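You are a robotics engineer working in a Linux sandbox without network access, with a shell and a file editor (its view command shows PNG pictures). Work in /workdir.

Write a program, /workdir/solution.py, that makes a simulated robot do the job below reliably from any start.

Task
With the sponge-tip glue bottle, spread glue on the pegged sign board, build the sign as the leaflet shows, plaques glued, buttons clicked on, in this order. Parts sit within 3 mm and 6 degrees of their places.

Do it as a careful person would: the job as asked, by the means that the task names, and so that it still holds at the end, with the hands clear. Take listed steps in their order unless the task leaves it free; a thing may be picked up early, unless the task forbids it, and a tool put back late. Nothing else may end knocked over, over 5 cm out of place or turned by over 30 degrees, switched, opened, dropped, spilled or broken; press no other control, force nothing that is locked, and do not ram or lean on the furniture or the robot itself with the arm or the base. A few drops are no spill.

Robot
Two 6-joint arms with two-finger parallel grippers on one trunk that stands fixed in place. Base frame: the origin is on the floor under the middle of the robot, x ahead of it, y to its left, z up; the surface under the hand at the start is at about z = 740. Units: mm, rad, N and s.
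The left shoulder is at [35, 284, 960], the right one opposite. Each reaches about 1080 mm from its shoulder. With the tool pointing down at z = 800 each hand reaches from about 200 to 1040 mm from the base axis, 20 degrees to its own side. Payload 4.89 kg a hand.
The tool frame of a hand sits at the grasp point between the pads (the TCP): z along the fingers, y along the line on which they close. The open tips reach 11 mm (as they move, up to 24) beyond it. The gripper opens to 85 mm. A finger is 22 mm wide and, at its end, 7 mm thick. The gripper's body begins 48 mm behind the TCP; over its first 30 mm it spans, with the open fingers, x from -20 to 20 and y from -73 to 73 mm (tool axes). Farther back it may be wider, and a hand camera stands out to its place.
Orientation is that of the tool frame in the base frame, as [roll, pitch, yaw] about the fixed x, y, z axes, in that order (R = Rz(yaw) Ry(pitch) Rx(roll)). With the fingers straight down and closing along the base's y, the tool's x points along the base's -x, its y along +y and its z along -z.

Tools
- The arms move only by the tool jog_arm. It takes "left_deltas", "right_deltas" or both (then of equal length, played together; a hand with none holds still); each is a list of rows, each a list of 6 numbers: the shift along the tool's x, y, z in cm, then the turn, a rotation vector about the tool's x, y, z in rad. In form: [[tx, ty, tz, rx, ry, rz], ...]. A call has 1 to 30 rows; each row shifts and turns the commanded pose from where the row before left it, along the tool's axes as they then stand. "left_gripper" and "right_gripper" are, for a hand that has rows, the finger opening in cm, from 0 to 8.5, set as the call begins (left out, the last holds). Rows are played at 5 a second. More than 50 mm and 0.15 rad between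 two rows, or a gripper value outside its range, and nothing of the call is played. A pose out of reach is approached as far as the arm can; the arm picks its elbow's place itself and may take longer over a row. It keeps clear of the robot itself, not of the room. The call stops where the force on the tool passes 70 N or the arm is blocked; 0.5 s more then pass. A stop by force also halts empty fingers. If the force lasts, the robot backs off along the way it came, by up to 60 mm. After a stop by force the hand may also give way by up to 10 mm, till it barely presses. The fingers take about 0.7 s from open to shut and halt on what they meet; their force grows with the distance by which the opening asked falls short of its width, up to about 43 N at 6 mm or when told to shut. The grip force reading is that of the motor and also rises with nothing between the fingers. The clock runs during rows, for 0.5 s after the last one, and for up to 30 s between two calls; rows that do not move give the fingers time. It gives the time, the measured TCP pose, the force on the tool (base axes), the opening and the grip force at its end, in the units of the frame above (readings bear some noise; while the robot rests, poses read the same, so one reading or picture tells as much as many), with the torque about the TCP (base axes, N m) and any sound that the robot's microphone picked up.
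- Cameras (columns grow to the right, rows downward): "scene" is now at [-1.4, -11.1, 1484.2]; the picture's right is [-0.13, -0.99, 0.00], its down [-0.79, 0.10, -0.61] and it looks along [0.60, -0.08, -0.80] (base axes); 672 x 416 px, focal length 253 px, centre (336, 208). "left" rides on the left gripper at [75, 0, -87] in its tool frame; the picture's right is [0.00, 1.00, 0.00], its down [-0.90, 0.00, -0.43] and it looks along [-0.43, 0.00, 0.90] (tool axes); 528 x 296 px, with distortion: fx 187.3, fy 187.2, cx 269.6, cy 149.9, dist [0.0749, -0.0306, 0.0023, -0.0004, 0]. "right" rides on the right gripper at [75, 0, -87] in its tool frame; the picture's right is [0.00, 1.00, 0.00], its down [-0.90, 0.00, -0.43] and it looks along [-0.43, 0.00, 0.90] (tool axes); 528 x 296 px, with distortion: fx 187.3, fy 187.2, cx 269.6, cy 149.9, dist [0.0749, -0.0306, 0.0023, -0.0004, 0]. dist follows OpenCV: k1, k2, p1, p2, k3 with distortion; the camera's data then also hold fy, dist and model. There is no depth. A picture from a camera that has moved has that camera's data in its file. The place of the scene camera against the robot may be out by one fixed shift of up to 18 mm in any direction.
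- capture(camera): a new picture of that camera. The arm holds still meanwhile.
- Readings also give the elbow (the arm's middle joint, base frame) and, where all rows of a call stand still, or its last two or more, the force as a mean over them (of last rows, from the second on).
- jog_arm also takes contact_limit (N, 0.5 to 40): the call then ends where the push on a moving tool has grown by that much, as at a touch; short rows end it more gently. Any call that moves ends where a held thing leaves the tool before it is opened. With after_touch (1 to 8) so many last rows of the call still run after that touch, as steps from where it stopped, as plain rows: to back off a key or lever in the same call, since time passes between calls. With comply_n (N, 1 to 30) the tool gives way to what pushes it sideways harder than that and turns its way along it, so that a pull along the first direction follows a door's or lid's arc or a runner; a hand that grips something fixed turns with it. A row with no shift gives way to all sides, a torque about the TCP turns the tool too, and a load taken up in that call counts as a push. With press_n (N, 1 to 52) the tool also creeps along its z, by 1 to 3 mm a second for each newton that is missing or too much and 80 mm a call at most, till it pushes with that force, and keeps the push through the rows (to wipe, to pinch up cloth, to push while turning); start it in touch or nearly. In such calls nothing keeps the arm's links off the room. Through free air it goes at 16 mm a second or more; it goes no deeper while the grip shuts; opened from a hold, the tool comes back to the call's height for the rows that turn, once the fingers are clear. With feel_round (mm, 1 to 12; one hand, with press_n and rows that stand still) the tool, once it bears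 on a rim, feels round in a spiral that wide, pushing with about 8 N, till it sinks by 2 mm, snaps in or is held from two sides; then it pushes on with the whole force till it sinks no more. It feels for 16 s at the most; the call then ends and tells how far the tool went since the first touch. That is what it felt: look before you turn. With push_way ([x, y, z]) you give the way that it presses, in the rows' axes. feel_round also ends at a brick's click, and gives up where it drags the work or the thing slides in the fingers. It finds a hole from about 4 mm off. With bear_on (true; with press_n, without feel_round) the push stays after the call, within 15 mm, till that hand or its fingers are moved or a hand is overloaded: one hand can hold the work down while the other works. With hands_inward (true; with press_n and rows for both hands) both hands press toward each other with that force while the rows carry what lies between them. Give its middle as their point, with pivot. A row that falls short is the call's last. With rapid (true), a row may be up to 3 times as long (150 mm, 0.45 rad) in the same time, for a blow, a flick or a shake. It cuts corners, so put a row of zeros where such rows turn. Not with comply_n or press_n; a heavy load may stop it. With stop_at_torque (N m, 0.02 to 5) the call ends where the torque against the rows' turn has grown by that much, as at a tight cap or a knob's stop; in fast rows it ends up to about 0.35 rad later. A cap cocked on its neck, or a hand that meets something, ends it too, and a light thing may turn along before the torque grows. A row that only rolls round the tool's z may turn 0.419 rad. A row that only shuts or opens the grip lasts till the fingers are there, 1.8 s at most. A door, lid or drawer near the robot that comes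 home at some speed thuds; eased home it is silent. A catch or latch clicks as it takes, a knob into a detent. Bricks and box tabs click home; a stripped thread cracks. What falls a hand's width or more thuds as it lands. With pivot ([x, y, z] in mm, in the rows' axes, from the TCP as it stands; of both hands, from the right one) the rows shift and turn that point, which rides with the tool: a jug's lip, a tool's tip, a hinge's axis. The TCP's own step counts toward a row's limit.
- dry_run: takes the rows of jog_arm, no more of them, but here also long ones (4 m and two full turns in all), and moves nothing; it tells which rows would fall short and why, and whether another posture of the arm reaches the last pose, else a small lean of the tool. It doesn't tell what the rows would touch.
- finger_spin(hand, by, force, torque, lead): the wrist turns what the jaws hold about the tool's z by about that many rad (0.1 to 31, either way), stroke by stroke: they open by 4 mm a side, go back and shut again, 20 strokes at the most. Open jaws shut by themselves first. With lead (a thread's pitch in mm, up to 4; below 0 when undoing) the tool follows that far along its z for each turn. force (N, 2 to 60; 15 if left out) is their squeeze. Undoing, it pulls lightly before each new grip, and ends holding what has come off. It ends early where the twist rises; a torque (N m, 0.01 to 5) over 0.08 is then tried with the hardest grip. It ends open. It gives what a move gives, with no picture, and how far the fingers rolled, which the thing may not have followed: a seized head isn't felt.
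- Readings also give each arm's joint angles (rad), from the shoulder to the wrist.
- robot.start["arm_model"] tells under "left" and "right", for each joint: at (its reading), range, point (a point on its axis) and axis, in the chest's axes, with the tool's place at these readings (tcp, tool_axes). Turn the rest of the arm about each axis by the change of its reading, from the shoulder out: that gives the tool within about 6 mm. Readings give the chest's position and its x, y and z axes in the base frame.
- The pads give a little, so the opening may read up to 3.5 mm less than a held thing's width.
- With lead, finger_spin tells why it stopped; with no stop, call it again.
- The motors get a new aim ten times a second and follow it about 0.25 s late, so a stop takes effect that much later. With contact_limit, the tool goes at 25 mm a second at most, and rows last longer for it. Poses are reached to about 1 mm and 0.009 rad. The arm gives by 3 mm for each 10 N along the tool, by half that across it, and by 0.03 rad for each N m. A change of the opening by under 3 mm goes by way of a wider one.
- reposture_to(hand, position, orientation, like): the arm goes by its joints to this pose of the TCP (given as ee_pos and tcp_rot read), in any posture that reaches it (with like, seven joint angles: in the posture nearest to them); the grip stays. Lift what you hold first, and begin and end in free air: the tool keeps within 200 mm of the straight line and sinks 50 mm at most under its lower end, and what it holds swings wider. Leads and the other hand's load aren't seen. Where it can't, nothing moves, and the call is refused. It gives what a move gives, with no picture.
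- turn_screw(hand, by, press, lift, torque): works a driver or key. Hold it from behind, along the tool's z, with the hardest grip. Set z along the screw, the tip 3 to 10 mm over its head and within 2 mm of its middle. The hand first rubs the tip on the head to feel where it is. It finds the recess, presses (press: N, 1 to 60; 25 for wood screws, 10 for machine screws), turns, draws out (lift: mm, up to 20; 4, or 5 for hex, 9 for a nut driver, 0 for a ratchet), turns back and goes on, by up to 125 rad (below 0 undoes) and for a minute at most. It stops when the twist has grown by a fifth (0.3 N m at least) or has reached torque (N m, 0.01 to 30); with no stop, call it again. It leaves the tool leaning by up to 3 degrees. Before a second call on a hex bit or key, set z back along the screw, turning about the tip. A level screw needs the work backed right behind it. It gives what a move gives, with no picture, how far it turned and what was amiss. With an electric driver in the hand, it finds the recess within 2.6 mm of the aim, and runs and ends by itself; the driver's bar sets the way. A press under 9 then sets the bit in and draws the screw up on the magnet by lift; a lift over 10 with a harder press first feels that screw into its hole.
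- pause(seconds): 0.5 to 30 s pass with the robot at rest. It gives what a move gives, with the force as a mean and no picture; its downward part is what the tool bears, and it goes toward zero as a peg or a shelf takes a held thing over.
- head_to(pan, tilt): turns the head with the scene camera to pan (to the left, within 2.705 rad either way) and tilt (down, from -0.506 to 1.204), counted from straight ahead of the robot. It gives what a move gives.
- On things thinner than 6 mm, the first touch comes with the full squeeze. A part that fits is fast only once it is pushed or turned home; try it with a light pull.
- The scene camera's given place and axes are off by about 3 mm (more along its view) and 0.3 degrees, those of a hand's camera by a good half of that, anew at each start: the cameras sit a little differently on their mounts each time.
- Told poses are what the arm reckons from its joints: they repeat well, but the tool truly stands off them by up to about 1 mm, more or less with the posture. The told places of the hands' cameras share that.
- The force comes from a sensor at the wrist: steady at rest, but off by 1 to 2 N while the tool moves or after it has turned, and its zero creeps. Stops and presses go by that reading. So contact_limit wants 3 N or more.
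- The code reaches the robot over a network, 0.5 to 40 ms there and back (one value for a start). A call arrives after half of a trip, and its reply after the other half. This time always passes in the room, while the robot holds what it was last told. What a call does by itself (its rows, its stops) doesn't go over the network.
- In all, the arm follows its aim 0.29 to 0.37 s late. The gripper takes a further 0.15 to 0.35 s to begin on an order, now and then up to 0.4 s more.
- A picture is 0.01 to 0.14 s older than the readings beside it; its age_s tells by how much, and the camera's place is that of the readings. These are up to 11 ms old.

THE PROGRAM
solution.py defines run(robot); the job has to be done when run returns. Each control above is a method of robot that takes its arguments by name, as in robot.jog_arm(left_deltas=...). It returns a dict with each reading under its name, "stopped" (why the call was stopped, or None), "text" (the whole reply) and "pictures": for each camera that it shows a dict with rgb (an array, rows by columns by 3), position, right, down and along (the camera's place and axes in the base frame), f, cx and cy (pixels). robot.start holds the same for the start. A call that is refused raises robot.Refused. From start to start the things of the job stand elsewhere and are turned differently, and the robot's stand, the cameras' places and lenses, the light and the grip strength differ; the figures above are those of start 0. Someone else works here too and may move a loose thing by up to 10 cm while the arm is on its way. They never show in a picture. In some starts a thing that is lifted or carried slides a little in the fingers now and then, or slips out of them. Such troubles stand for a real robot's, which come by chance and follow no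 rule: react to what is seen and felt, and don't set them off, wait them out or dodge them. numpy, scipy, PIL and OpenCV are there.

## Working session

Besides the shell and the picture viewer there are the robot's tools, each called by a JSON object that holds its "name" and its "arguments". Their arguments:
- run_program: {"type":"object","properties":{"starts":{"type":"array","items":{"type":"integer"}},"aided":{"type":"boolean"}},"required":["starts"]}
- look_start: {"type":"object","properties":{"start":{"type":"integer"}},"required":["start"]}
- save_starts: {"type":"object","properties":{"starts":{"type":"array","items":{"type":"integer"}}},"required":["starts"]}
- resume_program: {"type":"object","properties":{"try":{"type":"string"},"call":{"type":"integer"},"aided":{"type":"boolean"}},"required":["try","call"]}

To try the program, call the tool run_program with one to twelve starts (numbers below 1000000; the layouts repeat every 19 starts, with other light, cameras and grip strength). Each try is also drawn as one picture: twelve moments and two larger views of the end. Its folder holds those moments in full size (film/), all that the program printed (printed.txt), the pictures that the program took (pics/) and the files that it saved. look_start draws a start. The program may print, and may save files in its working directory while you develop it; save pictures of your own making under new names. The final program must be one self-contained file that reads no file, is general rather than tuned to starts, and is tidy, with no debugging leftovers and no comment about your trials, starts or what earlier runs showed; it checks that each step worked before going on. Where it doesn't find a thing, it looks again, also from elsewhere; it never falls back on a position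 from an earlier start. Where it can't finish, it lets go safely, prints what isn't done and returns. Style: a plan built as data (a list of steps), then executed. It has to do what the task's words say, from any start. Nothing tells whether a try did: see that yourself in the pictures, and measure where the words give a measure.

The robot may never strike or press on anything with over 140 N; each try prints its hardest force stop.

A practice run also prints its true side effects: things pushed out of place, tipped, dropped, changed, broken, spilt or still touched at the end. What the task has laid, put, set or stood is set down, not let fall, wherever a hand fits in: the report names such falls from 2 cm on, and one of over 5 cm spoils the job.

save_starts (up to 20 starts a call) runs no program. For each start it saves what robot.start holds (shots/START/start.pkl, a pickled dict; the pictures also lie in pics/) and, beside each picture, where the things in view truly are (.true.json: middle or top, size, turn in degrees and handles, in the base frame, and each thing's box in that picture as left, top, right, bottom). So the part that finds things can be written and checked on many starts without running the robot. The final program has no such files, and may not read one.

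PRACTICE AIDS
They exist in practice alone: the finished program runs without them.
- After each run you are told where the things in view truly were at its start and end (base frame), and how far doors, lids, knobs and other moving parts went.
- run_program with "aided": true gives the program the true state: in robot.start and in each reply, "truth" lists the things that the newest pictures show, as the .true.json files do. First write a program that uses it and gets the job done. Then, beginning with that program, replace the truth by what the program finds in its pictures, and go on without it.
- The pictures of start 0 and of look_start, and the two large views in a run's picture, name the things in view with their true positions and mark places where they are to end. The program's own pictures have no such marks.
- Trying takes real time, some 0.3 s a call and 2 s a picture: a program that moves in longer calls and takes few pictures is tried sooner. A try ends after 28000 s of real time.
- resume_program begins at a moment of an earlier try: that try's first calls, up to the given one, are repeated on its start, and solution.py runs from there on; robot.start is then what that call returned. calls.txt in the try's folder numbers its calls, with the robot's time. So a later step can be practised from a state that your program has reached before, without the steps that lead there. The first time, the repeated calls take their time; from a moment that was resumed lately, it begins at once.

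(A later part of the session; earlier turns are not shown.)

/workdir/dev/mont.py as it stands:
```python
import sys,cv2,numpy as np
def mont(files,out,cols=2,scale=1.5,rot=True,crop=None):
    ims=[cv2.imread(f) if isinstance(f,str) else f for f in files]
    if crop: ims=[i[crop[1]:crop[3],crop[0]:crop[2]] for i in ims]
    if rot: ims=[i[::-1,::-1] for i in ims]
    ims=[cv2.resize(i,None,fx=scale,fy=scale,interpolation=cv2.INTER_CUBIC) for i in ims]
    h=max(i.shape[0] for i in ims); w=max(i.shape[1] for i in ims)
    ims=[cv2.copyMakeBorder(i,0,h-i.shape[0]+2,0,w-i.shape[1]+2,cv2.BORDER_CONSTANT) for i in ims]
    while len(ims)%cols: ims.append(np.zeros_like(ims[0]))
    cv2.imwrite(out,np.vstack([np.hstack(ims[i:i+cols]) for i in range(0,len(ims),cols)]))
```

```bash
cd /workdir; cat src/00_head.py src/10_shapes.py src/20_gripper.py
```

```text
"""Glues and builds the HO HO HO sign.

Every thing is found by fitting its known shape to the pictures of the hand cameras. The job is a
list of steps (make_plan) that Job executes one by one, checking each by sight and touch.
Lengths are in mm, angles in rad; a pose is a 4 x 4 matrix.
"""
import itertools
from dataclasses import dataclass, field

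import cv2
import numpy as np
from numpy.linalg import inv, norm
from scipy.spatial.transform import Rotation

PI = np.pi
UP = np.array([0.0, 0.0, 1.0])
TABLE_Z = 740.0
MAT_THICKNESS = 6.0


# ---------------------------------------------------------------------------------------------
# Poses
# ---------------------------------------------------------------------------------------------

def shift(x=0.0, y=0.0, z=0.0):
    pose = np.eye(4)
    pose[:3, 3] = x, y, z
    return pose


def turn(x=0.0, y=0.0, z=0.0):
    pose = np.eye(4)
    pose[:3, :3] = cv2.Rodrigues(np.array([x, y, z], float))[0]
    return pose


def motion(six):
    """The pose for a shift and a rotation vector."""
    return shift(*six[:3]) @ turn(*six[3:6])


def rotvec(pose):
    return Rotation.from_matrix(pose[:3, :3]).as_rotvec()


def apply(pose, points):
    return np.asarray(points, float) @ pose[:3, :3].T + pose[:3, 3]


def place_of(pose):
    return pose[:3, 3].copy()


def moved_to(pose, place):
    return shift(*(np.asarray(place) - pose[:3, 3])) @ pose


def at_height(pose, z):
    return shift(z=z - pose[2, 3]) @ pose


def nudged(pose, six):
    """The pose shifted along, and turned on the spot about, the outer frame's axes."""
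    return moved_to(turn(*six[3:6]) @ pose, pose[:3, 3] + six[:3])


def offset(start, end):
    """The nudge that leads from one pose to another."""
    return np.r_[end[:3, 3] - start[:3, 3], rotvec(end @ inv(start))]


def yaw_of(pose):
    return np.arctan2(pose[1, 0], pose[0, 0])


def tilt_of(pose):
    return np.arccos(np.clip(pose[2, 2], -1, 1))


def gap(a, b):
    """Level distance between two poses."""
    return norm(a[:2, 3] - b[:2, 3])


def unit(vectors):
    vectors = np.asarray(vectors, float)
    return vectors / (norm(vectors, axis=-1, keepdims=True) + 1e-9)


def wrap(angle, period=2 * PI):
    return (angle + period / 2) % period - period / 2


# ---------------------------------------------------------------------------------------------
# Shapes
# ---------------------------------------------------------------------------------------------

# A sample of an edge: its place, its direction, the normals of the two faces that meet there, the
# way out of the coloured side, the height of the wall it borders and the length it stands for.
# A sharp edge shows even where both faces do; a tinted one borders the colour that the shape is
# sought by; a painted one lies flat on a face.
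EDGE = np.dtype([("at", float, 3), ("along", float, 3), ("face1", float, 3), ("face2", float, 3),
                 ("out", float, 3), ("wall", float), ("length", float),
                 ("sharp", bool), ("tinted", bool), ("painted", bool)])


def edge_samples(at, along, face1, face2, length, out=None, wall=0.0, sharp=True, tinted=True,
                 painted=False):
    edges = np.zeros(len(at), EDGE)
    out = unit(np.add(face1, face2)) if out is None else out
    values = at, along, face1, face2, out, wall, length, sharp, tinted, painted
    for name, value in zip(EDGE.names, values):
        edges[name] = value
    return edges


class Shape:
    """Edge samples for fitting, and solids (pose, lower corner, upper corner, test) for hiding."""

    def __init__(self, edges, solids=()):
        self.edges, self.solids = edges, list(solids)

    def __add__(self, other):
        return Shape(np.concatenate([self.edges, other.edges]), self.solids + other.solids)

    def placed(self, pose):
        edges = self.edges.copy()
        edges["at"] = apply(pose, edges["at"])
        for name in ("along", "face1", "face2", "out"):
            edges[name] = edges[name] @ pose[:3, :3].T
        return Shape(edges, [(pose @ own, *rest) for own, *rest in self.solids])

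    def untinted(self):
        edges = self.edges.copy()
        edges["tinted"] = False
        return Shape(edges, self.solids)

    def hides(self, points, eye, steps=np.geomspace(1.5, 60, 14)):
        """Which of the points the shape hides from the eye."""
        probes = points[:, None] + steps[:, None] * unit(eye - points)[:, None]
        probes, inside = probes.reshape(-1, 3), np.zeros(len(points) * len(steps), bool)
        for pose, low, high, test in self.solids:
            local = (probes - pose[:3, 3]) @ pose[:3, :3]
            near = np.flatnonzero((local[:, 0] > low[0]) & (local[:, 0] < high[0]))
            near = near[((local[near] > low) & (local[near] < high)).all(1)]
            inside[near] |= test(local[near])
        return inside.reshape(len(points), len(steps)).any(1)

    def seen_from(self, eye):
        """The samples that show from the eye, and which of them bound the sought colour."""
        edges = self.edges
        sight = eye - edges["at"]
        front1, front2 = ((edges[face] * sight).sum(1) > 0 for face in ("face1", "face2"))
        outline = front1 != front2
        shown = np.flatnonzero(outline | (front1 & edges["sharp"]))
        shown = shown[~self.hides(edges["at"][shown] + 0.3 * edges["out"][shown], eye)]
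        return edges[shown], (edges["tinted"] & (outline | edges["painted"]))[shown]


def join(shapes):
    first, *rest = shapes
    return sum(rest, first)


def spaced(start, end, spacing):
    """Evenly spaced points inside a segment, and their spacing."""
    start, end = np.asarray(start, float), np.asarray(end, float)
    count = max(1, round(norm(end - start) / spacing))
    return start + np.outer((np.arange(count) + 0.5) / count, end - start), norm(end - start) / count


def rounded_box(width, depth, radius=0.0, centre=(0, 0), corner_points=7):
    """A counter-clockwise outline."""
    points = []
    for quarter, (sx, sy) in enumerate(((1, 1), (-1, 1), (-1, -1), (1, -1))):
        for angle in (quarter + np.linspace(0, 1, corner_points if radius else 1)) * PI / 2:
            points.append((sx * (width / 2 - radius) + radius * np.cos(angle),
                           sy * (depth / 2 - radius) + radius * np.sin(angle)))
    points = np.array(points) + centre
    return points[norm(points - np.roll(points, 1, 0), axis=1) > 1e-6]


def prism(outline, height, cutouts=(), spacing=2.0):
    """An outline with cut-outs, extruded along z about its middle."""
    edges = []
    for loop in [np.asarray(outline, float)] + [np.asarray(c, float)[::-1] for c in cutouts]:
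        for start, end in zip(loop, np.roll(loop, -1, 0)):
            along = unit([*(end - start), 0])
            for side in (1, -1):
                at, length = spaced([*start, side * height / 2], [*end, side * height / 2], spacing)
                edges.append(edge_samples(at, along, side * UP, np.cross(along, UP), length,
                                          wall=height))
    high = np.r_[np.abs(outline).max(0), height / 2]
    mask = np.zeros((4 * high[1::-1] * 2 + 2).astype(int), np.uint8)
    cv2.fillPoly(mask, [np.int32((np.asarray(loop) + high[:2]) * 4 * 16)
                        for loop in (outline, *cutouts)], 1, shift=4)
    mask = cv2.erode(mask, np.ones((3, 3)), borderValue=0) > 0

    def test(points):
        return mask[tuple(np.rint((points + high)[:, 1::-1] * 4).astype(int).T)]
    return Shape(np.concatenate(edges), [(np.eye(4), -high, high, test)])


def lathe(profile, sharp=(), bands=None, facets=24, spacing=2.0):
    """A profile of (radius, z) points, running upwards on the outside, turned about z.

    sharp lists the points that form a visible rim. Where only some stretches of z have the sought
    colour, bands lists them.
    """
    profile = np.array(profile, float)
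    angles = np.arange(facets) * 2 * PI / facets

    def around(radial, axial, lead=0.0):
        return np.c_[radial * np.cos(angles + lead), radial * np.sin(angles + lead),
                     np.full(facets, axial)]

    def tinted(z):
        return bands is None or any(low <= z <= high for low, high in bands)

    slopes = unit(np.diff(profile, axis=0))
    normals = slopes[:, ::-1] * (1, -1)
    edges = []
    for start, end, slope, normal in zip(profile, profile[1:], slopes, normals):
        points, length = spaced(start, end, spacing)
        for point in points if normal[0] > 0.05 else ():
            edges.append(edge_samples(
                around(*point), around(*slope), around(*normal, -PI / facets),
                around(*normal, PI / facets), length, sharp=False, tinted=tinted(point[1])))
    for i, (radius, z) in list(enumerate(profile))[1:-1]:
        border = int(tinted(z - 0.1)) - int(tinted(z + 0.1))
        edges.append(edge_samples(
            around(radius, z), around(1, 0, PI / 2), around(*normals[i - 1]), around(*normals[i]),
            2 * PI * radius / facets, border * UP if border else None,
            sharp=i in sharp or border != 0, tinted=tinted(z), painted=border != 0))
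    high, low = profile.max(0), profile[:, 1].min()
    mask = np.zeros((int((high[1] - low) * 4) + 2, int(high[0] * 6) + 2), np.uint8)
    cv2.fillPoly(mask, [np.int32((profile - (0, low)) * 4 * 16)], 1, shift=4)
    mask = cv2.erode(mask, np.ones((3, 3))) > 0

    def test(points):
        return mask[np.rint((points[:, 2] - low) * 4).astype(int),
                    np.rint(norm(points[:, :2], axis=1) * 4).astype(int)]
    corners = np.array([-high[0], -high[0], low]), np.array([high[0], high[0], high[1]])
    return Shape(np.concatenate(edges), [(np.eye(4), *corners, test)])


# ---------------------------------------------------------------------------------------------
# The gripper's shape, in the tool frame
# ---------------------------------------------------------------------------------------------

WIDE_OPEN = 85.0
CAMERA_IN_TOOL = np.array([75.0, 0.0, -87.0])
CORNERS = np.array(list(itertools.product((-1, 1), repeat=3)))


def tip_reach(opening):
    """How far the fingertips stand beyond the TCP; they swing on links 57.5 mm long."""
    return np.sqrt(57.5 ** 2 - (opening / 2 - 5.7) ** 2) - 33.2


def gripper_boxes(opening):
    """Pose and half sizes of boxes round the gripper: the pads first, wrist and camera last."""
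    y, tip = opening / 2, tip_reach(opening)
    bars = [((y + 3.75, tip - 38), (y + 3.75, tip), 11, 3.75),
            ((y + 10.5, tip - 38), (y + 10.5, tip - 6.5), 9, 3.75),
            ((y + 7.5, tip - 52), (y + 7.5, tip - 38), 14, 7),
            ((y + 7.5, tip - 43), (y + 33, tip - 55), 14, 6),
            ((13, -77), (y + 6, tip - 46), 19.5, 7),
            ((y / 5 + 55, -88), (y + 28, tip - 48), 14, 7.5)]
    boxes = []
    for start, end, half_width, half_thickness in bars:
        middle, (dy, dz) = np.add(start, end) / 2, np.subtract(end, start)
        for side in (1, -1):
            boxes.append((shift(0, side * middle[0], middle[1]) @ turn(-np.arctan2(side * dy, dz)),
                          (half_width, half_thickness, np.hypot(dy, dz) / 2)))
    return boxes + [(shift(z=-70), (20, 20, 22)), (shift(z=-90), (30, 40, 20)),
                    (shift(-5, 0, -140), (50, 45, 60)), (shift(68, 0, -103), (28, 26, 22))]


def clearance(tool, opening, points):
    """The least distance between the gripper and any of the points."""
    local = apply(inv(tool), points)
    local = local[norm(local - (0, 0, -70), axis=1) < 170]
    least = 60.0
    for pose, half in gripper_boxes(opening) if len(local) else ():
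        beyond = np.abs((local - pose[:3, 3]) @ pose[:3, :3]) - half
        least = min(least, (norm(np.maximum(beyond, 0), axis=1) + np.minimum(beyond.max(1), 0)).min())
    return least
```

```bash
cd /workdir; cat src/30_view.py; cat dev/lib.py
```

```text
# ---------------------------------------------------------------------------------------------
# Pictures
# ---------------------------------------------------------------------------------------------

def ramp(values, zero, one):
    return np.clip((values - zero) / (one - zero), 0, 1)


def sample(image, pixels, how=cv2.INTER_LINEAR):
    """The image's values at an array (rows, columns, 2) of pixel positions."""
    return cv2.remap(image, pixels.astype(np.float32), None, how, borderMode=cv2.BORDER_REPLICATE)


class View:
    """A white-balanced picture with its camera. A hand's view also knows where its gripper is."""

    def __init__(self, picture, mount=np.eye(4), tool=None, opening=None):
        self.told = shift(*picture["position"])
        self.told[:3, :3] = Rotation.from_matrix(
            np.array([picture["right"], picture["down"], picture["along"]]).T).as_matrix()
        self.mount, self.tool = mount, tool
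        self.focal = np.array([picture["f"], picture.get("fy", picture["f"])])
        self.centre = np.array([picture["cx"], picture["cy"]]) - 0.5
        self.dist = np.array(picture.get("dist", np.zeros(5)), float)
        image = cv2.GaussianBlur(np.asarray(picture["rgb"], np.float32), (0, 0), 0.7)
        peak = image.max(2)
        grey = (image.min(2) > 0.83 * peak) & (peak > 0.55 * np.percentile(peak, 97))
        self.image = image / np.median(image[grey] if grey.any() else peak.reshape(-1, 1), 0)
        self.clear = np.zeros(peak.shape, np.float32)
        self.clear[3:-3, 3:-3] = 1
        self.cues = {}
        if tool is not None:
            for pose, half in gripper_boxes(opening)[:-2]:
                self.cover(apply(tool @ pose, CORNERS * half))

    @property
    def camera(self):
        return self.told @ self.mount

    def to_pixels(self, points):
        """Projects points given in the camera's frame; those outside the lens land far away."""
        depth = np.maximum(points[..., 2], 1.0)
        x, y = points[..., 0] / depth, points[..., 1] / depth
        k1, k2, p1, p2, k3 = self.dist
        r2 = np.minimum(x * x + y * y, 3.0)
        radial = 1 + r2 * (k1 + r2 * (k2 + r2 * k3))
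        skew = np.clip(2 * (p1 * y + p2 * x), -0.1, 0.1)
        return np.stack([x * (radial + skew) + p2 * r2, y * (radial + skew) + p1 * r2],
                        -1) * self.focal + self.centre

    def project(self, points):
        return self.to_pixels(apply(inv(self.camera), points))

    def point_at(self, pixel, z):
        """Where the ray of a pixel meets a height."""
        matrix = np.diag([*self.focal, 1.0])
        matrix[:2, 2] = self.centre
        flat = cv2.undistortPoints(np.array([[pixel]], float), matrix, self.dist).ravel()
        ray, eye = self.camera[:3, :3] @ [*flat, 1], place_of(self.camera)
        return eye + ray * (z - eye[2]) / min(ray[2], -0.05)

    def cover(self, points):
        """Marks the hull of the points as hiding whatever lies behind it."""
        hull = cv2.convexHull(np.int32(np.clip(self.project(points), -3000, 3000)))
        cv2.fillConvexPoly(self.clear, hull, 0)
        cv2.polylines(self.clear, [hull], True, 0, 5)

    def cue(self, name):
        """How much each pixel looks like a material, from 0 to 1."""
        if name not in self.cues:
            red, green, blue = np.moveaxis(self.image + 0.04, 2, 0)
            self.cues[name] = CUES[name](np.log(red / green), np.log(green / blue),
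                                         self.image.mean(2)).astype(np.float32)
        return self.cues[name]


# Materials by redness (log red/green), yellowness (log green/blue) and brightness.
CUES = {
    "red": lambda r, y, light: ramp(r - y, 0.35, 0.9),
    "green": lambda r, y, light: ramp(r, -0.05, -0.4) * ramp(y + 0.2 * r, -0.02, 0.08),
    "teal": lambda r, y, light: ramp(r, -0.05, -0.35) * ramp(y + 0.2 * r, 0.2, 0.1),
    "gold": lambda r, y, light: ramp(y, 0.47, 0.72) * ramp(r, 0.0, 0.12),
    "walnut": lambda r, y, light: (ramp(r, 0.08, 0.2) * ramp(r - y, -0.12, 0.0)
                                   * ramp(r - y, 0.5, 0.3) * ramp(light, 0.85, 0.65)),
    "dowel": lambda r, y, light: ramp(r + y, 0.05, 0.45),
    "light": lambda r, y, light: np.log(light + 0.1) * 3.5,
    "white": lambda r, y, light: ramp(np.hypot(r, y), 0.2, 0.1) * ramp(light, 0.45, 0.7),
}


class Sighting:
    """The edges of a shape as one view should show them, and their matches in that view."""

    def __init__(self, view, shape, pose, cue, behind=()):
        """With a cue, only the borders of that colour are used. behind lists (shape, pose) pairs
        of things that may hide some of the edges."""
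        eye = apply(inv(pose), place_of(view.camera))
        edges, bounding = shape.seen_from(eye)
        edges = edges[bounding] if cue else edges
        self.view, self.cue, self.full_length = view, cue, 1e-9
        if len(edges):
            pixels, _, scale, stretch = self.lay(edges, inv(view.camera) @ pose)
            keep = sample(view.clear, pixels[None])[0] > 0.99
            for other, where in behind:
                keep[keep] = ~other.hides(apply(inv(where) @ pose, edges["at"][keep]),
                                          apply(inv(where), place_of(view.camera)),
                                          np.arange(3.0, 110, 4))
            share = np.minimum(edges["length"] * stretch / 2.5, 1.5)
            self.full_length += share.sum()
            wall = edges["wall"] * scale * (edges["face2"] * unit(eye - edges["at"])).sum(1)
            trust = np.where((wall > 0.3) & (wall < 3) & (cue is None), 0.1, 1.0)
            edges, share, trust = edges[keep], share[keep], trust[keep]
        else:
            share = trust = np.zeros(0)
        self.edges, self.share, self.trust = edges, share, trust

    def lay(self, edges, in_camera):
        """Pixels, outward normals, pixels per mm, and pixels per mm along each edge."""
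        rotation = in_camera[:3, :3].T
        points = apply(in_camera, edges["at"])
        pixels = self.view.to_pixels(points)
        along = self.view.to_pixels(points + edges["along"] @ rotation) - pixels
        out = self.view.to_pixels(points + edges["out"] @ rotation) - pixels
        normals = unit(along[:, ::-1] * (1, -1))
        normals *= np.sign((normals * out).sum(1))[:, None]
        return pixels, normals, self.view.focal[0] / np.maximum(points[:, 2], 1), norm(along, axis=1)

    def match(self, in_camera, reach):
        """Seeks each edge within reach pixels along its normal."""
        pixels, self.normals, _, _ = self.lay(self.edges, in_camera)
        half = 2 if self.cue else 1
        count = int(np.ceil(2 * reach)) + 1
        steps = np.arange(-count - half, count + half + 1) * 0.5
        line = pixels[:, None] + steps[:, None] * self.normals[:, None]
        side = 0.7 * (self.normals[:, ::-1] * (1, -1))[:, None]
        image = self.view.cue(self.cue) if self.cue else self.view.image
        profile = sum(sample(image, line + s * side, cv2.INTER_CUBIC) for s in (-1, 1)) / 2
        step = profile[:, :-2 * half] - profile[:, 2 * half:]
        step, steps = step if self.cue else norm(step, axis=2), steps[half + 1:-half - 1]
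        before, here, after = step[:, :-2], step[:, 1:-1], step[:, 2:]
        peaks = np.where((here >= before) & (here > after), np.maximum(here, 0), 0)
        appeal = np.minimum(peaks, 0.8) if self.cue else np.sqrt(peaks)
        best = np.arange(len(pixels)), (appeal * np.exp(-0.7 * (steps / reach) ** 2)).argmax(1)
        bend = np.minimum(before[best] - 2 * here[best] + after[best], -1e-6)
        found = steps[best[1]] + np.clip(0.25 * (before[best] - after[best]) / bend, -0.3, 0.3)
        self.targets = pixels + found[:, None] * self.normals
        self.strength = ramp(peaks[best], *((0.08, 0.4) if self.cue else (0.03, 0.12)))
        self.weights = self.strength * self.share * self.trust

    def misses(self, in_camera):
        pixels = self.view.to_pixels(apply(in_camera, self.edges["at"]))
        return ((pixels - self.targets) * self.normals).sum(1)

    def support(self, in_camera):
        """The length of edge that the picture bears out."""
        close = ramp(np.abs(self.misses(in_camera)), *((1.8, 0.8) if self.cue else (1.0, 0.4)))
        return (self.strength * self.share * close).sum()


def adjust(sightings, in_cameras, spread, reaches, start=None):
    """Robust least squares: finds the numbers for which in_cameras(numbers), the shape's pose in
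    each camera, lays the edges on the pictures. spread is how far each number may be from zero."""
    spread = np.asarray(spread, float)
    numbers = np.zeros(len(spread)) if start is None else start

    def misses(at):
        return np.concatenate([s.misses(pose) for s, pose in zip(sightings, in_cameras(at))])

    for reach in reaches if sightings else ():
        for sighting, pose in zip(sightings, in_cameras(numbers)):
            sighting.match(pose, reach)
        weights = np.concatenate([s.weights for s in sightings]) / (0.3 + 0.25 * reach) ** 2
        miss = misses(numbers)
        slopes = np.array([misses(numbers + 1e-3 * row) - miss for row in np.diag(spread)]).T / 1e-3
        change = np.zeros(len(spread))
        for tolerance in reach * np.array([1.0, 0.5, 0.3, 0.25]):
            weighted = slopes.T * (weights / (1 + ((miss + slopes @ change) / tolerance) ** 2))
            change = -np.linalg.solve(weighted @ slopes + np.eye(len(spread)),
                                      weighted @ miss + numbers / spread)
        numbers = numbers + change * spread
    return numbers


@dataclass
class Fit:
    pose: np.ndarray
    score: float    # the share of the edges in view that the pictures bear out
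    seen: float     # how much of the shape the views show together, 1 for one whole view


def fit(views, shape, pose, spread, reaches, cue=None, behind=(), start=None):
    """Fits a shape to the views, within spread (along and about the base axes) of a pose."""
    numbers = np.zeros(6) if start is None else offset(pose, start)
    sightings = [Sighting(view, shape, nudged(pose, numbers), cue, behind) for view in views]
    sightings = [s for s in sightings if len(s.edges) > 3]
    cameras = [inv(s.view.camera) for s in sightings]

    def in_cameras(at):
        moved = nudged(pose, at)
        return [camera @ moved for camera in cameras]

    numbers = adjust(sightings, in_cameras, spread, reaches, numbers)
    support = sum(s.support(p) for s, p in zip(sightings, in_cameras(numbers)))
    return Fit(nudged(pose, numbers), support / (sum(s.share.sum() for s in sightings) + 1e-9),
               sum(s.share.sum() / s.full_length for s in sightings))


import glob,sys,pickle,json,time
sys.path.insert(0,'/workdir/dev')
_src=''.join(open(f).read() for f in sorted(glob.glob('/workdir/src/[0-9]*.py')))
open('/workdir/dev/sol.py','w').write(_src)
from sol import *
import sol
from mont import mont
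np.set_printoptions(precision=2,suppress=True,linewidth=170)
def mkview(c,mount=np.eye(4)):
    T=shift(*c['p']); T[:3,:3]=c['R']; return View(c,mount,T,c['w'])
def truth(s): return json.load(open(f'/workdir/shots/{s%19}/pics/000_scene.true.json'))['things']
def draw(view,items,scale=3,crop=None,cue=None,mask=True):
    im=np.clip(view.image[:,:,::-1]*185,0,255) if cue is None else np.dstack([np.clip(view.cue(cue),0,1)*255]*3)
    im=np.ascontiguousarray(im.astype(np.uint8))
    if mask: im[view.clear<.5,0]=np.maximum(im[view.clear<.5,0],90)
    im=cv2.resize(im,None,fx=scale,fy=scale,interpolation=cv2.INTER_CUBIC); allp=[]
    for shape,pose in items:
        e,b=shape.seen_from(apply(inv(pose),place_of(view.camera)))
        px=(view.project(apply(pose,e['at']))+.5)*scale-.5; allp.append(px)
        for p,bb in zip(np.rint(px).astype(int),b):
            if 0<=p[0]<im.shape[1] and 0<=p[1]<im.shape[0]: im[p[1]:p[1]+1+(scale>4),p[0]:p[0]+1+(scale>4)]=(255,255,0) if bb else (255,0,255)
    if crop:
        c=np.vstack(allp[:1]).mean(0); im=cv2.getRectSubPix(im,crop,tuple(map(float,np.clip(np.rint(c),0,[im.shape[1]-1,im.shape[0]-1]))))
    return im
from u import load
def fileview(f,w=85,mount=np.eye(4)):
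    c=load(f); v=View(c); C=shift(*CAMERA_IN_TOOL); C[:3,:3]=np.array([[0,1,0],[-.903,0,-.4297],[-.4297,0,.903]]).T
    return View(c,mount,v.told@inv(C),w)
from scipy.optimize import least_squares
def fitdims(make,q0,obs,names,sp=(5,5,5,.05,.05,.05),iters=4,reach=(3,2,1.5,1.5),qs=3.):
    """obs: list of (views,pose); shape params fitted with frozen sample counts"""
    q=np.array(q0,float); counts=[]; orig=sol.spaced; state={'i':None}
    def sp_(a,b,s):
        a,b=np.asarray(a,float),np.asarray(b,float)
        if state['i'] is None: n=max(1,round(norm(b-a)/s)); counts.append(n)
        else: n=counts[state['i']]; state['i']+=1
        return a+np.outer((np.arange(n)+.5)/n,b-a),norm(b-a)/n
    sol.spaced=sp_; make(q)
    def mk(q): state['i']=0; return make(q)
    poses=[p for _,p in obs]; n=len(q)
    for it in range(iters):
        sh=mk(q); J=np.array([(mk(q+.01*e).edges['at']-sh.edges['at'])/.01 for e in np.eye(n)])
        from scipy.spatial import cKDTree
        tree=cKDTree(np.c_[sh.edges['at'],sh.edges['along']]); S=[]
        for k,(vs,_) in enumerate(obs):
            for v in vs:
                s=Sighting(v,sh,poses[k],None)
                if len(s.edges)>3: s.match(inv(v.camera)@poses[k],reach[min(it,len(reach)-1)]); S.append((s,k,tree.query(np.c_[s.edges['at'],s.edges['along']])[1],s.edges['at'].copy(),inv(v.camera)))
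        def res(z):
            o=[];P=[nudged(p,z[n+6*k:n+6*k+6]*[1,1,1,.01,.01,.01]) for k,p in enumerate(poses)]
            for s,k,i,b,C in S:
                s.edges['at']=b+np.tensordot(z[:n],J[:,i],1); o.append(s.misses(C@P[k])*np.sqrt(s.weights))
            return np.r_[np.concatenate(o),(q+z[:n]-q0)/qs*.2,np.concatenate([offset(o_[1],p)/sp*.2 for o_,p in zip(obs,P)])]
        z=least_squares(res,np.zeros(n+6*len(obs)),loss='soft_l1',f_scale=.25,max_nfev=15).x
        r=res(z); q=q+z[:n]; poses=[nudged(p,z[n+6*k:n+6*k+6]*[1,1,1,.01,.01,.01]) for k,p in enumerate(poses)]
    sh=mk(q); sol.spaced=orig
    print(' '.join(f'{a}={b:.2f}' for a,b in zip(names.split(),q)),'med %.2f'%np.median(np.abs(r[r!=0])))
    return q,sh,poses
```

```bash
cd /workdir; cat dev/parts.py dev/pegs2.py dev/base.py
```

```text
from lib import *
V=pickle.load(open(f'runs/006_start13/views.pkl','rb')); F=lambda n:fileview(f'runs/003_start14/pics/{n}.png')
P=lambda x,y,z,a:shift(x,y,z)@turn(z=np.radians(a))
hole=lambda x,y,r:rounded_box(2*r,2*r,r,(x,y),5)
ims=[]
def go(make,q0,names,obs,cue,show=1,sc=5):
    sh=make(q0); o=[]
    for v,p in obs:
        o.append(([v],fit([v],sh,p,[4,4,3,.01,.01,.03],(7,5,3,2),cue).pose))
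    q,sh,Ps=fitdims(make,q0,o,names,sp=(5,5,3,.004,.004,.05))
    for (vs,_),p in list(zip(o,Ps))[:show]: ims.append(draw(vs[0],[(sh,p)],sc,(500,400)))
def H(q):
    w,d,g,b,r,x,t=q; half=[(w,-d),(w,d),(g,d),(g,b),(-g,b),(-g,d)]
    return prism(half+[(-a,-b) for a,b in half],t,[hole(s*x,0,r) for s in(1,-1)])
def O(q):
    w,d,R,iw,id_,ir,r,t=q
    return prism(rounded_box(2*w,2*d,R),t,[rounded_box(2*iw,2*id_,ir)]+[hole(s*15.25,0,r) for s in(1,-1)])
go(lambda q:H([*q[:5],15.25,q[5]]),[22,24,8.5,6,2.75,12],'w d g b r t',[(F('056_left'),P(529,327,752,169)),(F('061_left'),P(529,327,752,169)),(mkview(V['plaque'][0]),P(264,386,746,-165)),(F('030_right'),P(317,236,752,-15))][:2]+[(F('037_right'),P(317,236,752,-15))],'red')
go(O,[22,24,18,8.5,11,7,2.75,12],'w d R iw id ir r t',[(F('035_right'),P(447,172,752,-84)),(F('056_left'),P(447,172,752,-84)),(F('056_left'),P(510,170,752,5)),(F('032_right'),P(510,170,752,5))],'red')
def FL(q):
    R,tw,bx,by,nx,ny,r0,r,t=q; arm=[(nx,-ny),(bx,-by),(R,-tw),(R,tw),(bx,by),(nx,ny),(r0*np.cos(PI/6),r0*np.sin(PI/6))]
    return prism(np.vstack([np.array(arm)@turn(z=k*PI/3)[:2,:2].T for k in range(6)]),t,[hole(0,0,r)],1.2)
go(lambda q:FL([15,*q]),[1.8,12,4.8,8,2.6,7,2.75,10],'tw bx by nx ny r0 r t',[(mkview(c),P(525,-370,751,-126)) for c in V['flake']]+[(F('041_right'),P(520,-206,751,147))],'gold',2,9)
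go(lambda q:prism(rounded_box(q[0],q[1]),q[2],[hole(s*40,0,q[3]) for s in(1,-1)]),[126,16,20,3.3],'l w t r',[(mkview(c),P(318,-235,756,-176)) for c in V['short'][::-1]]+[(F('030_right'),P(364,-255,756,0)),(F('046_right'),P(364,-255,756,0))],'walnut',1,3)
def PL(q):
    w,d,t,r,x0,px,y0,py=q; sh=prism(rounded_box(w,d),t,[hole(s*x,0,r) for s in(1,-1) for x in(11.75,42.25)]).untinted()
    E=[]
    for i in range(9):
      for j in range(5):
        xa,xb=max(x0+(i-1)*px,-57),x0+i*px; ya,yb=max(y0+(j-1)*py,-28),min(y0+j*py,28)
        if i<8: at,l=spaced([xb,ya+1.5,t/2],[xb,yb-1.5,t/2],3); E.append(edge_samples(at,[0,1,0],UP,UP,l,[-1 if i%2==0 else 1,0,0],painted=True))
        if j<4: at,l=spaced([xa+1.5,yb,t/2],[xb-1.5,yb,t/2],3); E.append(edge_samples(at,[1,0,0],UP,UP,l,[0,-1 if j%2==0 else 1,0],painted=True))
    return sh+Shape(np.concatenate(E))
go(PL,[116,58,8,2.9,-45.5,12.5,-21,12.5],'w d t r x0 px y0 py',[(mkview(c),P(353,345,750,-90)) for c in V['plaque']+V['O'][1:2]]+[(F('058_left'),P(474,422,750,159)),(F('061_left'),P(474,422,750,159))],'light',2,3)
def BU(q):
    R,h,hc,r,r1,z1,r2,z2=q
    return lathe([(0,3),(r,3),(r,-6),(R,-6),(R,hc),(r1,z1),(r2,z2),(0,h)],sharp=(2,3))
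c=V['short'][0]; v=mkview(c); pb=v.point_at([527-233/1.25,295-(1000-744)/1.25],752); v2=F('051_right'); pb2=v2.point_at([527-961/3.5,295-428/3.5],746)
v3=mkview(V['ubutton'][1]); pl=v3.point_at([527-(1647-1324)/1.25,295-(484-372)/1.25],746)
v4=mkview(V['flake'][1]); p4=v4.point_at([527-(1072-662)/1.25,295-(632-372)/1.25],747); print(p4,pl)
v5=F('041_right'); p5=v5.point_at([527-262/1.8,295-(1306-1070)/1.8],752)
go(BU,[7,7,3,3,6,5,3.5,6.5],'R h hc r r1 z1 r2 z2',[(v2,shift(*pb2)),(v3,shift(*pl)@turn(PI)),(v4,shift(*p4)@turn(z=np.radians(-60))@turn(y=PI/2)),(v,shift(*pb)),(v5,shift(*p5))],'gold',4,12)
pc=v5.point_at([527-236/1.8,295-(1565-1070)/1.8],776);print(pc)
go(lambda q:lathe([(q[1],0),(q[0],0),(q[0],q[2]),(q[1],q[2]),(q[1],0.1)],sharp=(2,3),facets=48),[21,18,30],'R r h',[(v,shift(428,-144,746)),(F('043_right'),shift(436,-140,746)),(F('051_right'),shift(436,-140,746))],'teal',2,4)
mont(ims,'v/a.png',4,1)
from lib import *
def make(q):
    r,c,ch,h1,hs,hr,hc,w,d,th,u1,u2,ur,uc,vc,vr,rc=q
    peg=lambda h,r:lathe([(0,0),(r,0),(r,h-ch),(r-c,h),(0,h)],sharp=(3,),spacing=2.5)
    G=[(s*u,k*94,h1,r) for k in(-1,0,1) for u in(u1,u2) for s in(-1,1)]+[(0,s*47,hs,r) for s in(-1,1)]+[(a*ur,b*vr,hr,rc) for a in(-1,1) for b in(-1,1)]+[(a*uc,b*vc,hc,rc) for a in(-1,1) for b in(-1,1)]
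    return join([peg(h,r_).placed(shift(x,y,0)) for x,y,h,r_ in G])+prism(rounded_box(w,d),th,spacing=4).placed(shift(z=-th/2)).untinted()
q0=[2.5,1,2,19.5,9.5,19.5,28.5,160,310,13,11.75,42.25,40,72,143,147,3]; sh=make(q0)
B0=shift(441,24,754)@turn(z=np.radians(-86)); obs=[]
for n in ('030','032','035','037','043','046','049','051'):
    v=fileview(f'runs/003_start14/pics/{n}_right.png'); obs.append(([v],fit([v],sh,B0,[3,3,3,.01,.01,.02],(8,6,4,2),'dowel').pose))
q,sh,P=fitdims(make,q0,obs,'r c ch h1 hs hr hc w d th u1 u2 ur uc vc vr rc')
for p in P: print(offset(B0,p)*[1,1,1,1e3,1e3,1e3])
dot=lambda g:(lathe([(0,0),(.1,0),(.1,.1),(0,.1)]),P[-1]@shift(*g))
mont([draw(obs[-1][0][0],[dot(g),(sh,P[-1])],6,(520,440)) for g in [(72,-147,10),(40,-150,8),(42.25,-94,9)]],'v/a.png',3,1)
import numpy as np, cv2, pickle, time
from scipy.spatial.transform import Rotation as Rot

def down(yaw=0.0, pitch=0.0):
    """tool down; yaw about base z from the start orientation; pitch>0 tips fingers forward"""
    return Rot.from_euler('z',yaw).as_matrix() @ Rot.from_euler('y',-pitch).as_matrix() @ np.diag([-1.,1,-1])

class Arm:
    def __init__(s, robot, hand):
        s.r=robot; s.h=hand; s.take(robot.start); s.cp=s.p.copy(); s.cR=s.R.copy(); s.quiet=False
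    def take(s, rep):
        s.rep=rep
        if s.h+'_ee_pos' in rep:
            s.p=np.array(rep[s.h+'_ee_pos'],float); s.R=Rot.from_euler('xyz',rep[s.h+'_tcp_rot']).as_matrix()
            s.w=rep[s.h+'_width']; s.f=np.array(rep[s.h+'_ft_force']); s.tq=np.array(rep[s.h+'_ft_torque'])
        return rep
    def rows(s,p,R,step=40,rstep=0.14,n=1):
        rv=Rot.from_matrix(s.cR.T@R).as_rotvec(); d=np.array(p)-s.cp
        n=max(n,int(np.ceil(max(np.linalg.norm(d)/step,np.linalg.norm(rv)/rstep))))
        out=[];Rc=s.cR
        for i in range(n):
            out.append([float(x) for x in np.r_[Rc.T@d/n/10,rv/n]]); Rc=Rc@Rot.from_rotvec(rv/n).as_matrix()
        s.cp=np.array(p,float); s.cR=R
        return out
    def jog(s,rows,grip=None,**k):
        k[s.h+'_deltas']=rows
        if grip is not None: k[s.h+'_gripper']=grip/10
        return s.take(s.r.jog_arm(**k))
    def go(s,p,R=None,grip=None,step=40,rstep=.14,still=0,**k):
        R=s.cR if R is None else R
        rows=s.rows(p,R,step,rstep)+[[0]*6]*still
        for i in range(0,len(rows),30):
            rep=s.jog(rows[i:i+30],grip,**k)
            if rep['stopped']: s.cp=s.p.copy(); s.cR=s.R.copy(); break
        if not s.quiet or rep['stopped']: print(s.h,'go',np.round(p,1),'err',np.round(s.p-p,1),'rerr',np.round(Rot.from_matrix(s.R@R.T).as_rotvec(),3),'F',s.f,'w',s.w,rep['stopped'],'t',rep['t'])
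        return rep
    def cam(s,c,R,**k):
        return s.go(np.array(c)-R@np.array([75,0,-87.]),R,**k)
    def shot(s,name=None):
        rep=s.take(s.r.capture(camera=name or s.h)); c=dict(rep['pictures'][name or s.h]); c.update(p=s.p,R=s.R,w=s.w,hand=s.h,t=rep.get('t'),truth=rep.get('truth')); return c
```

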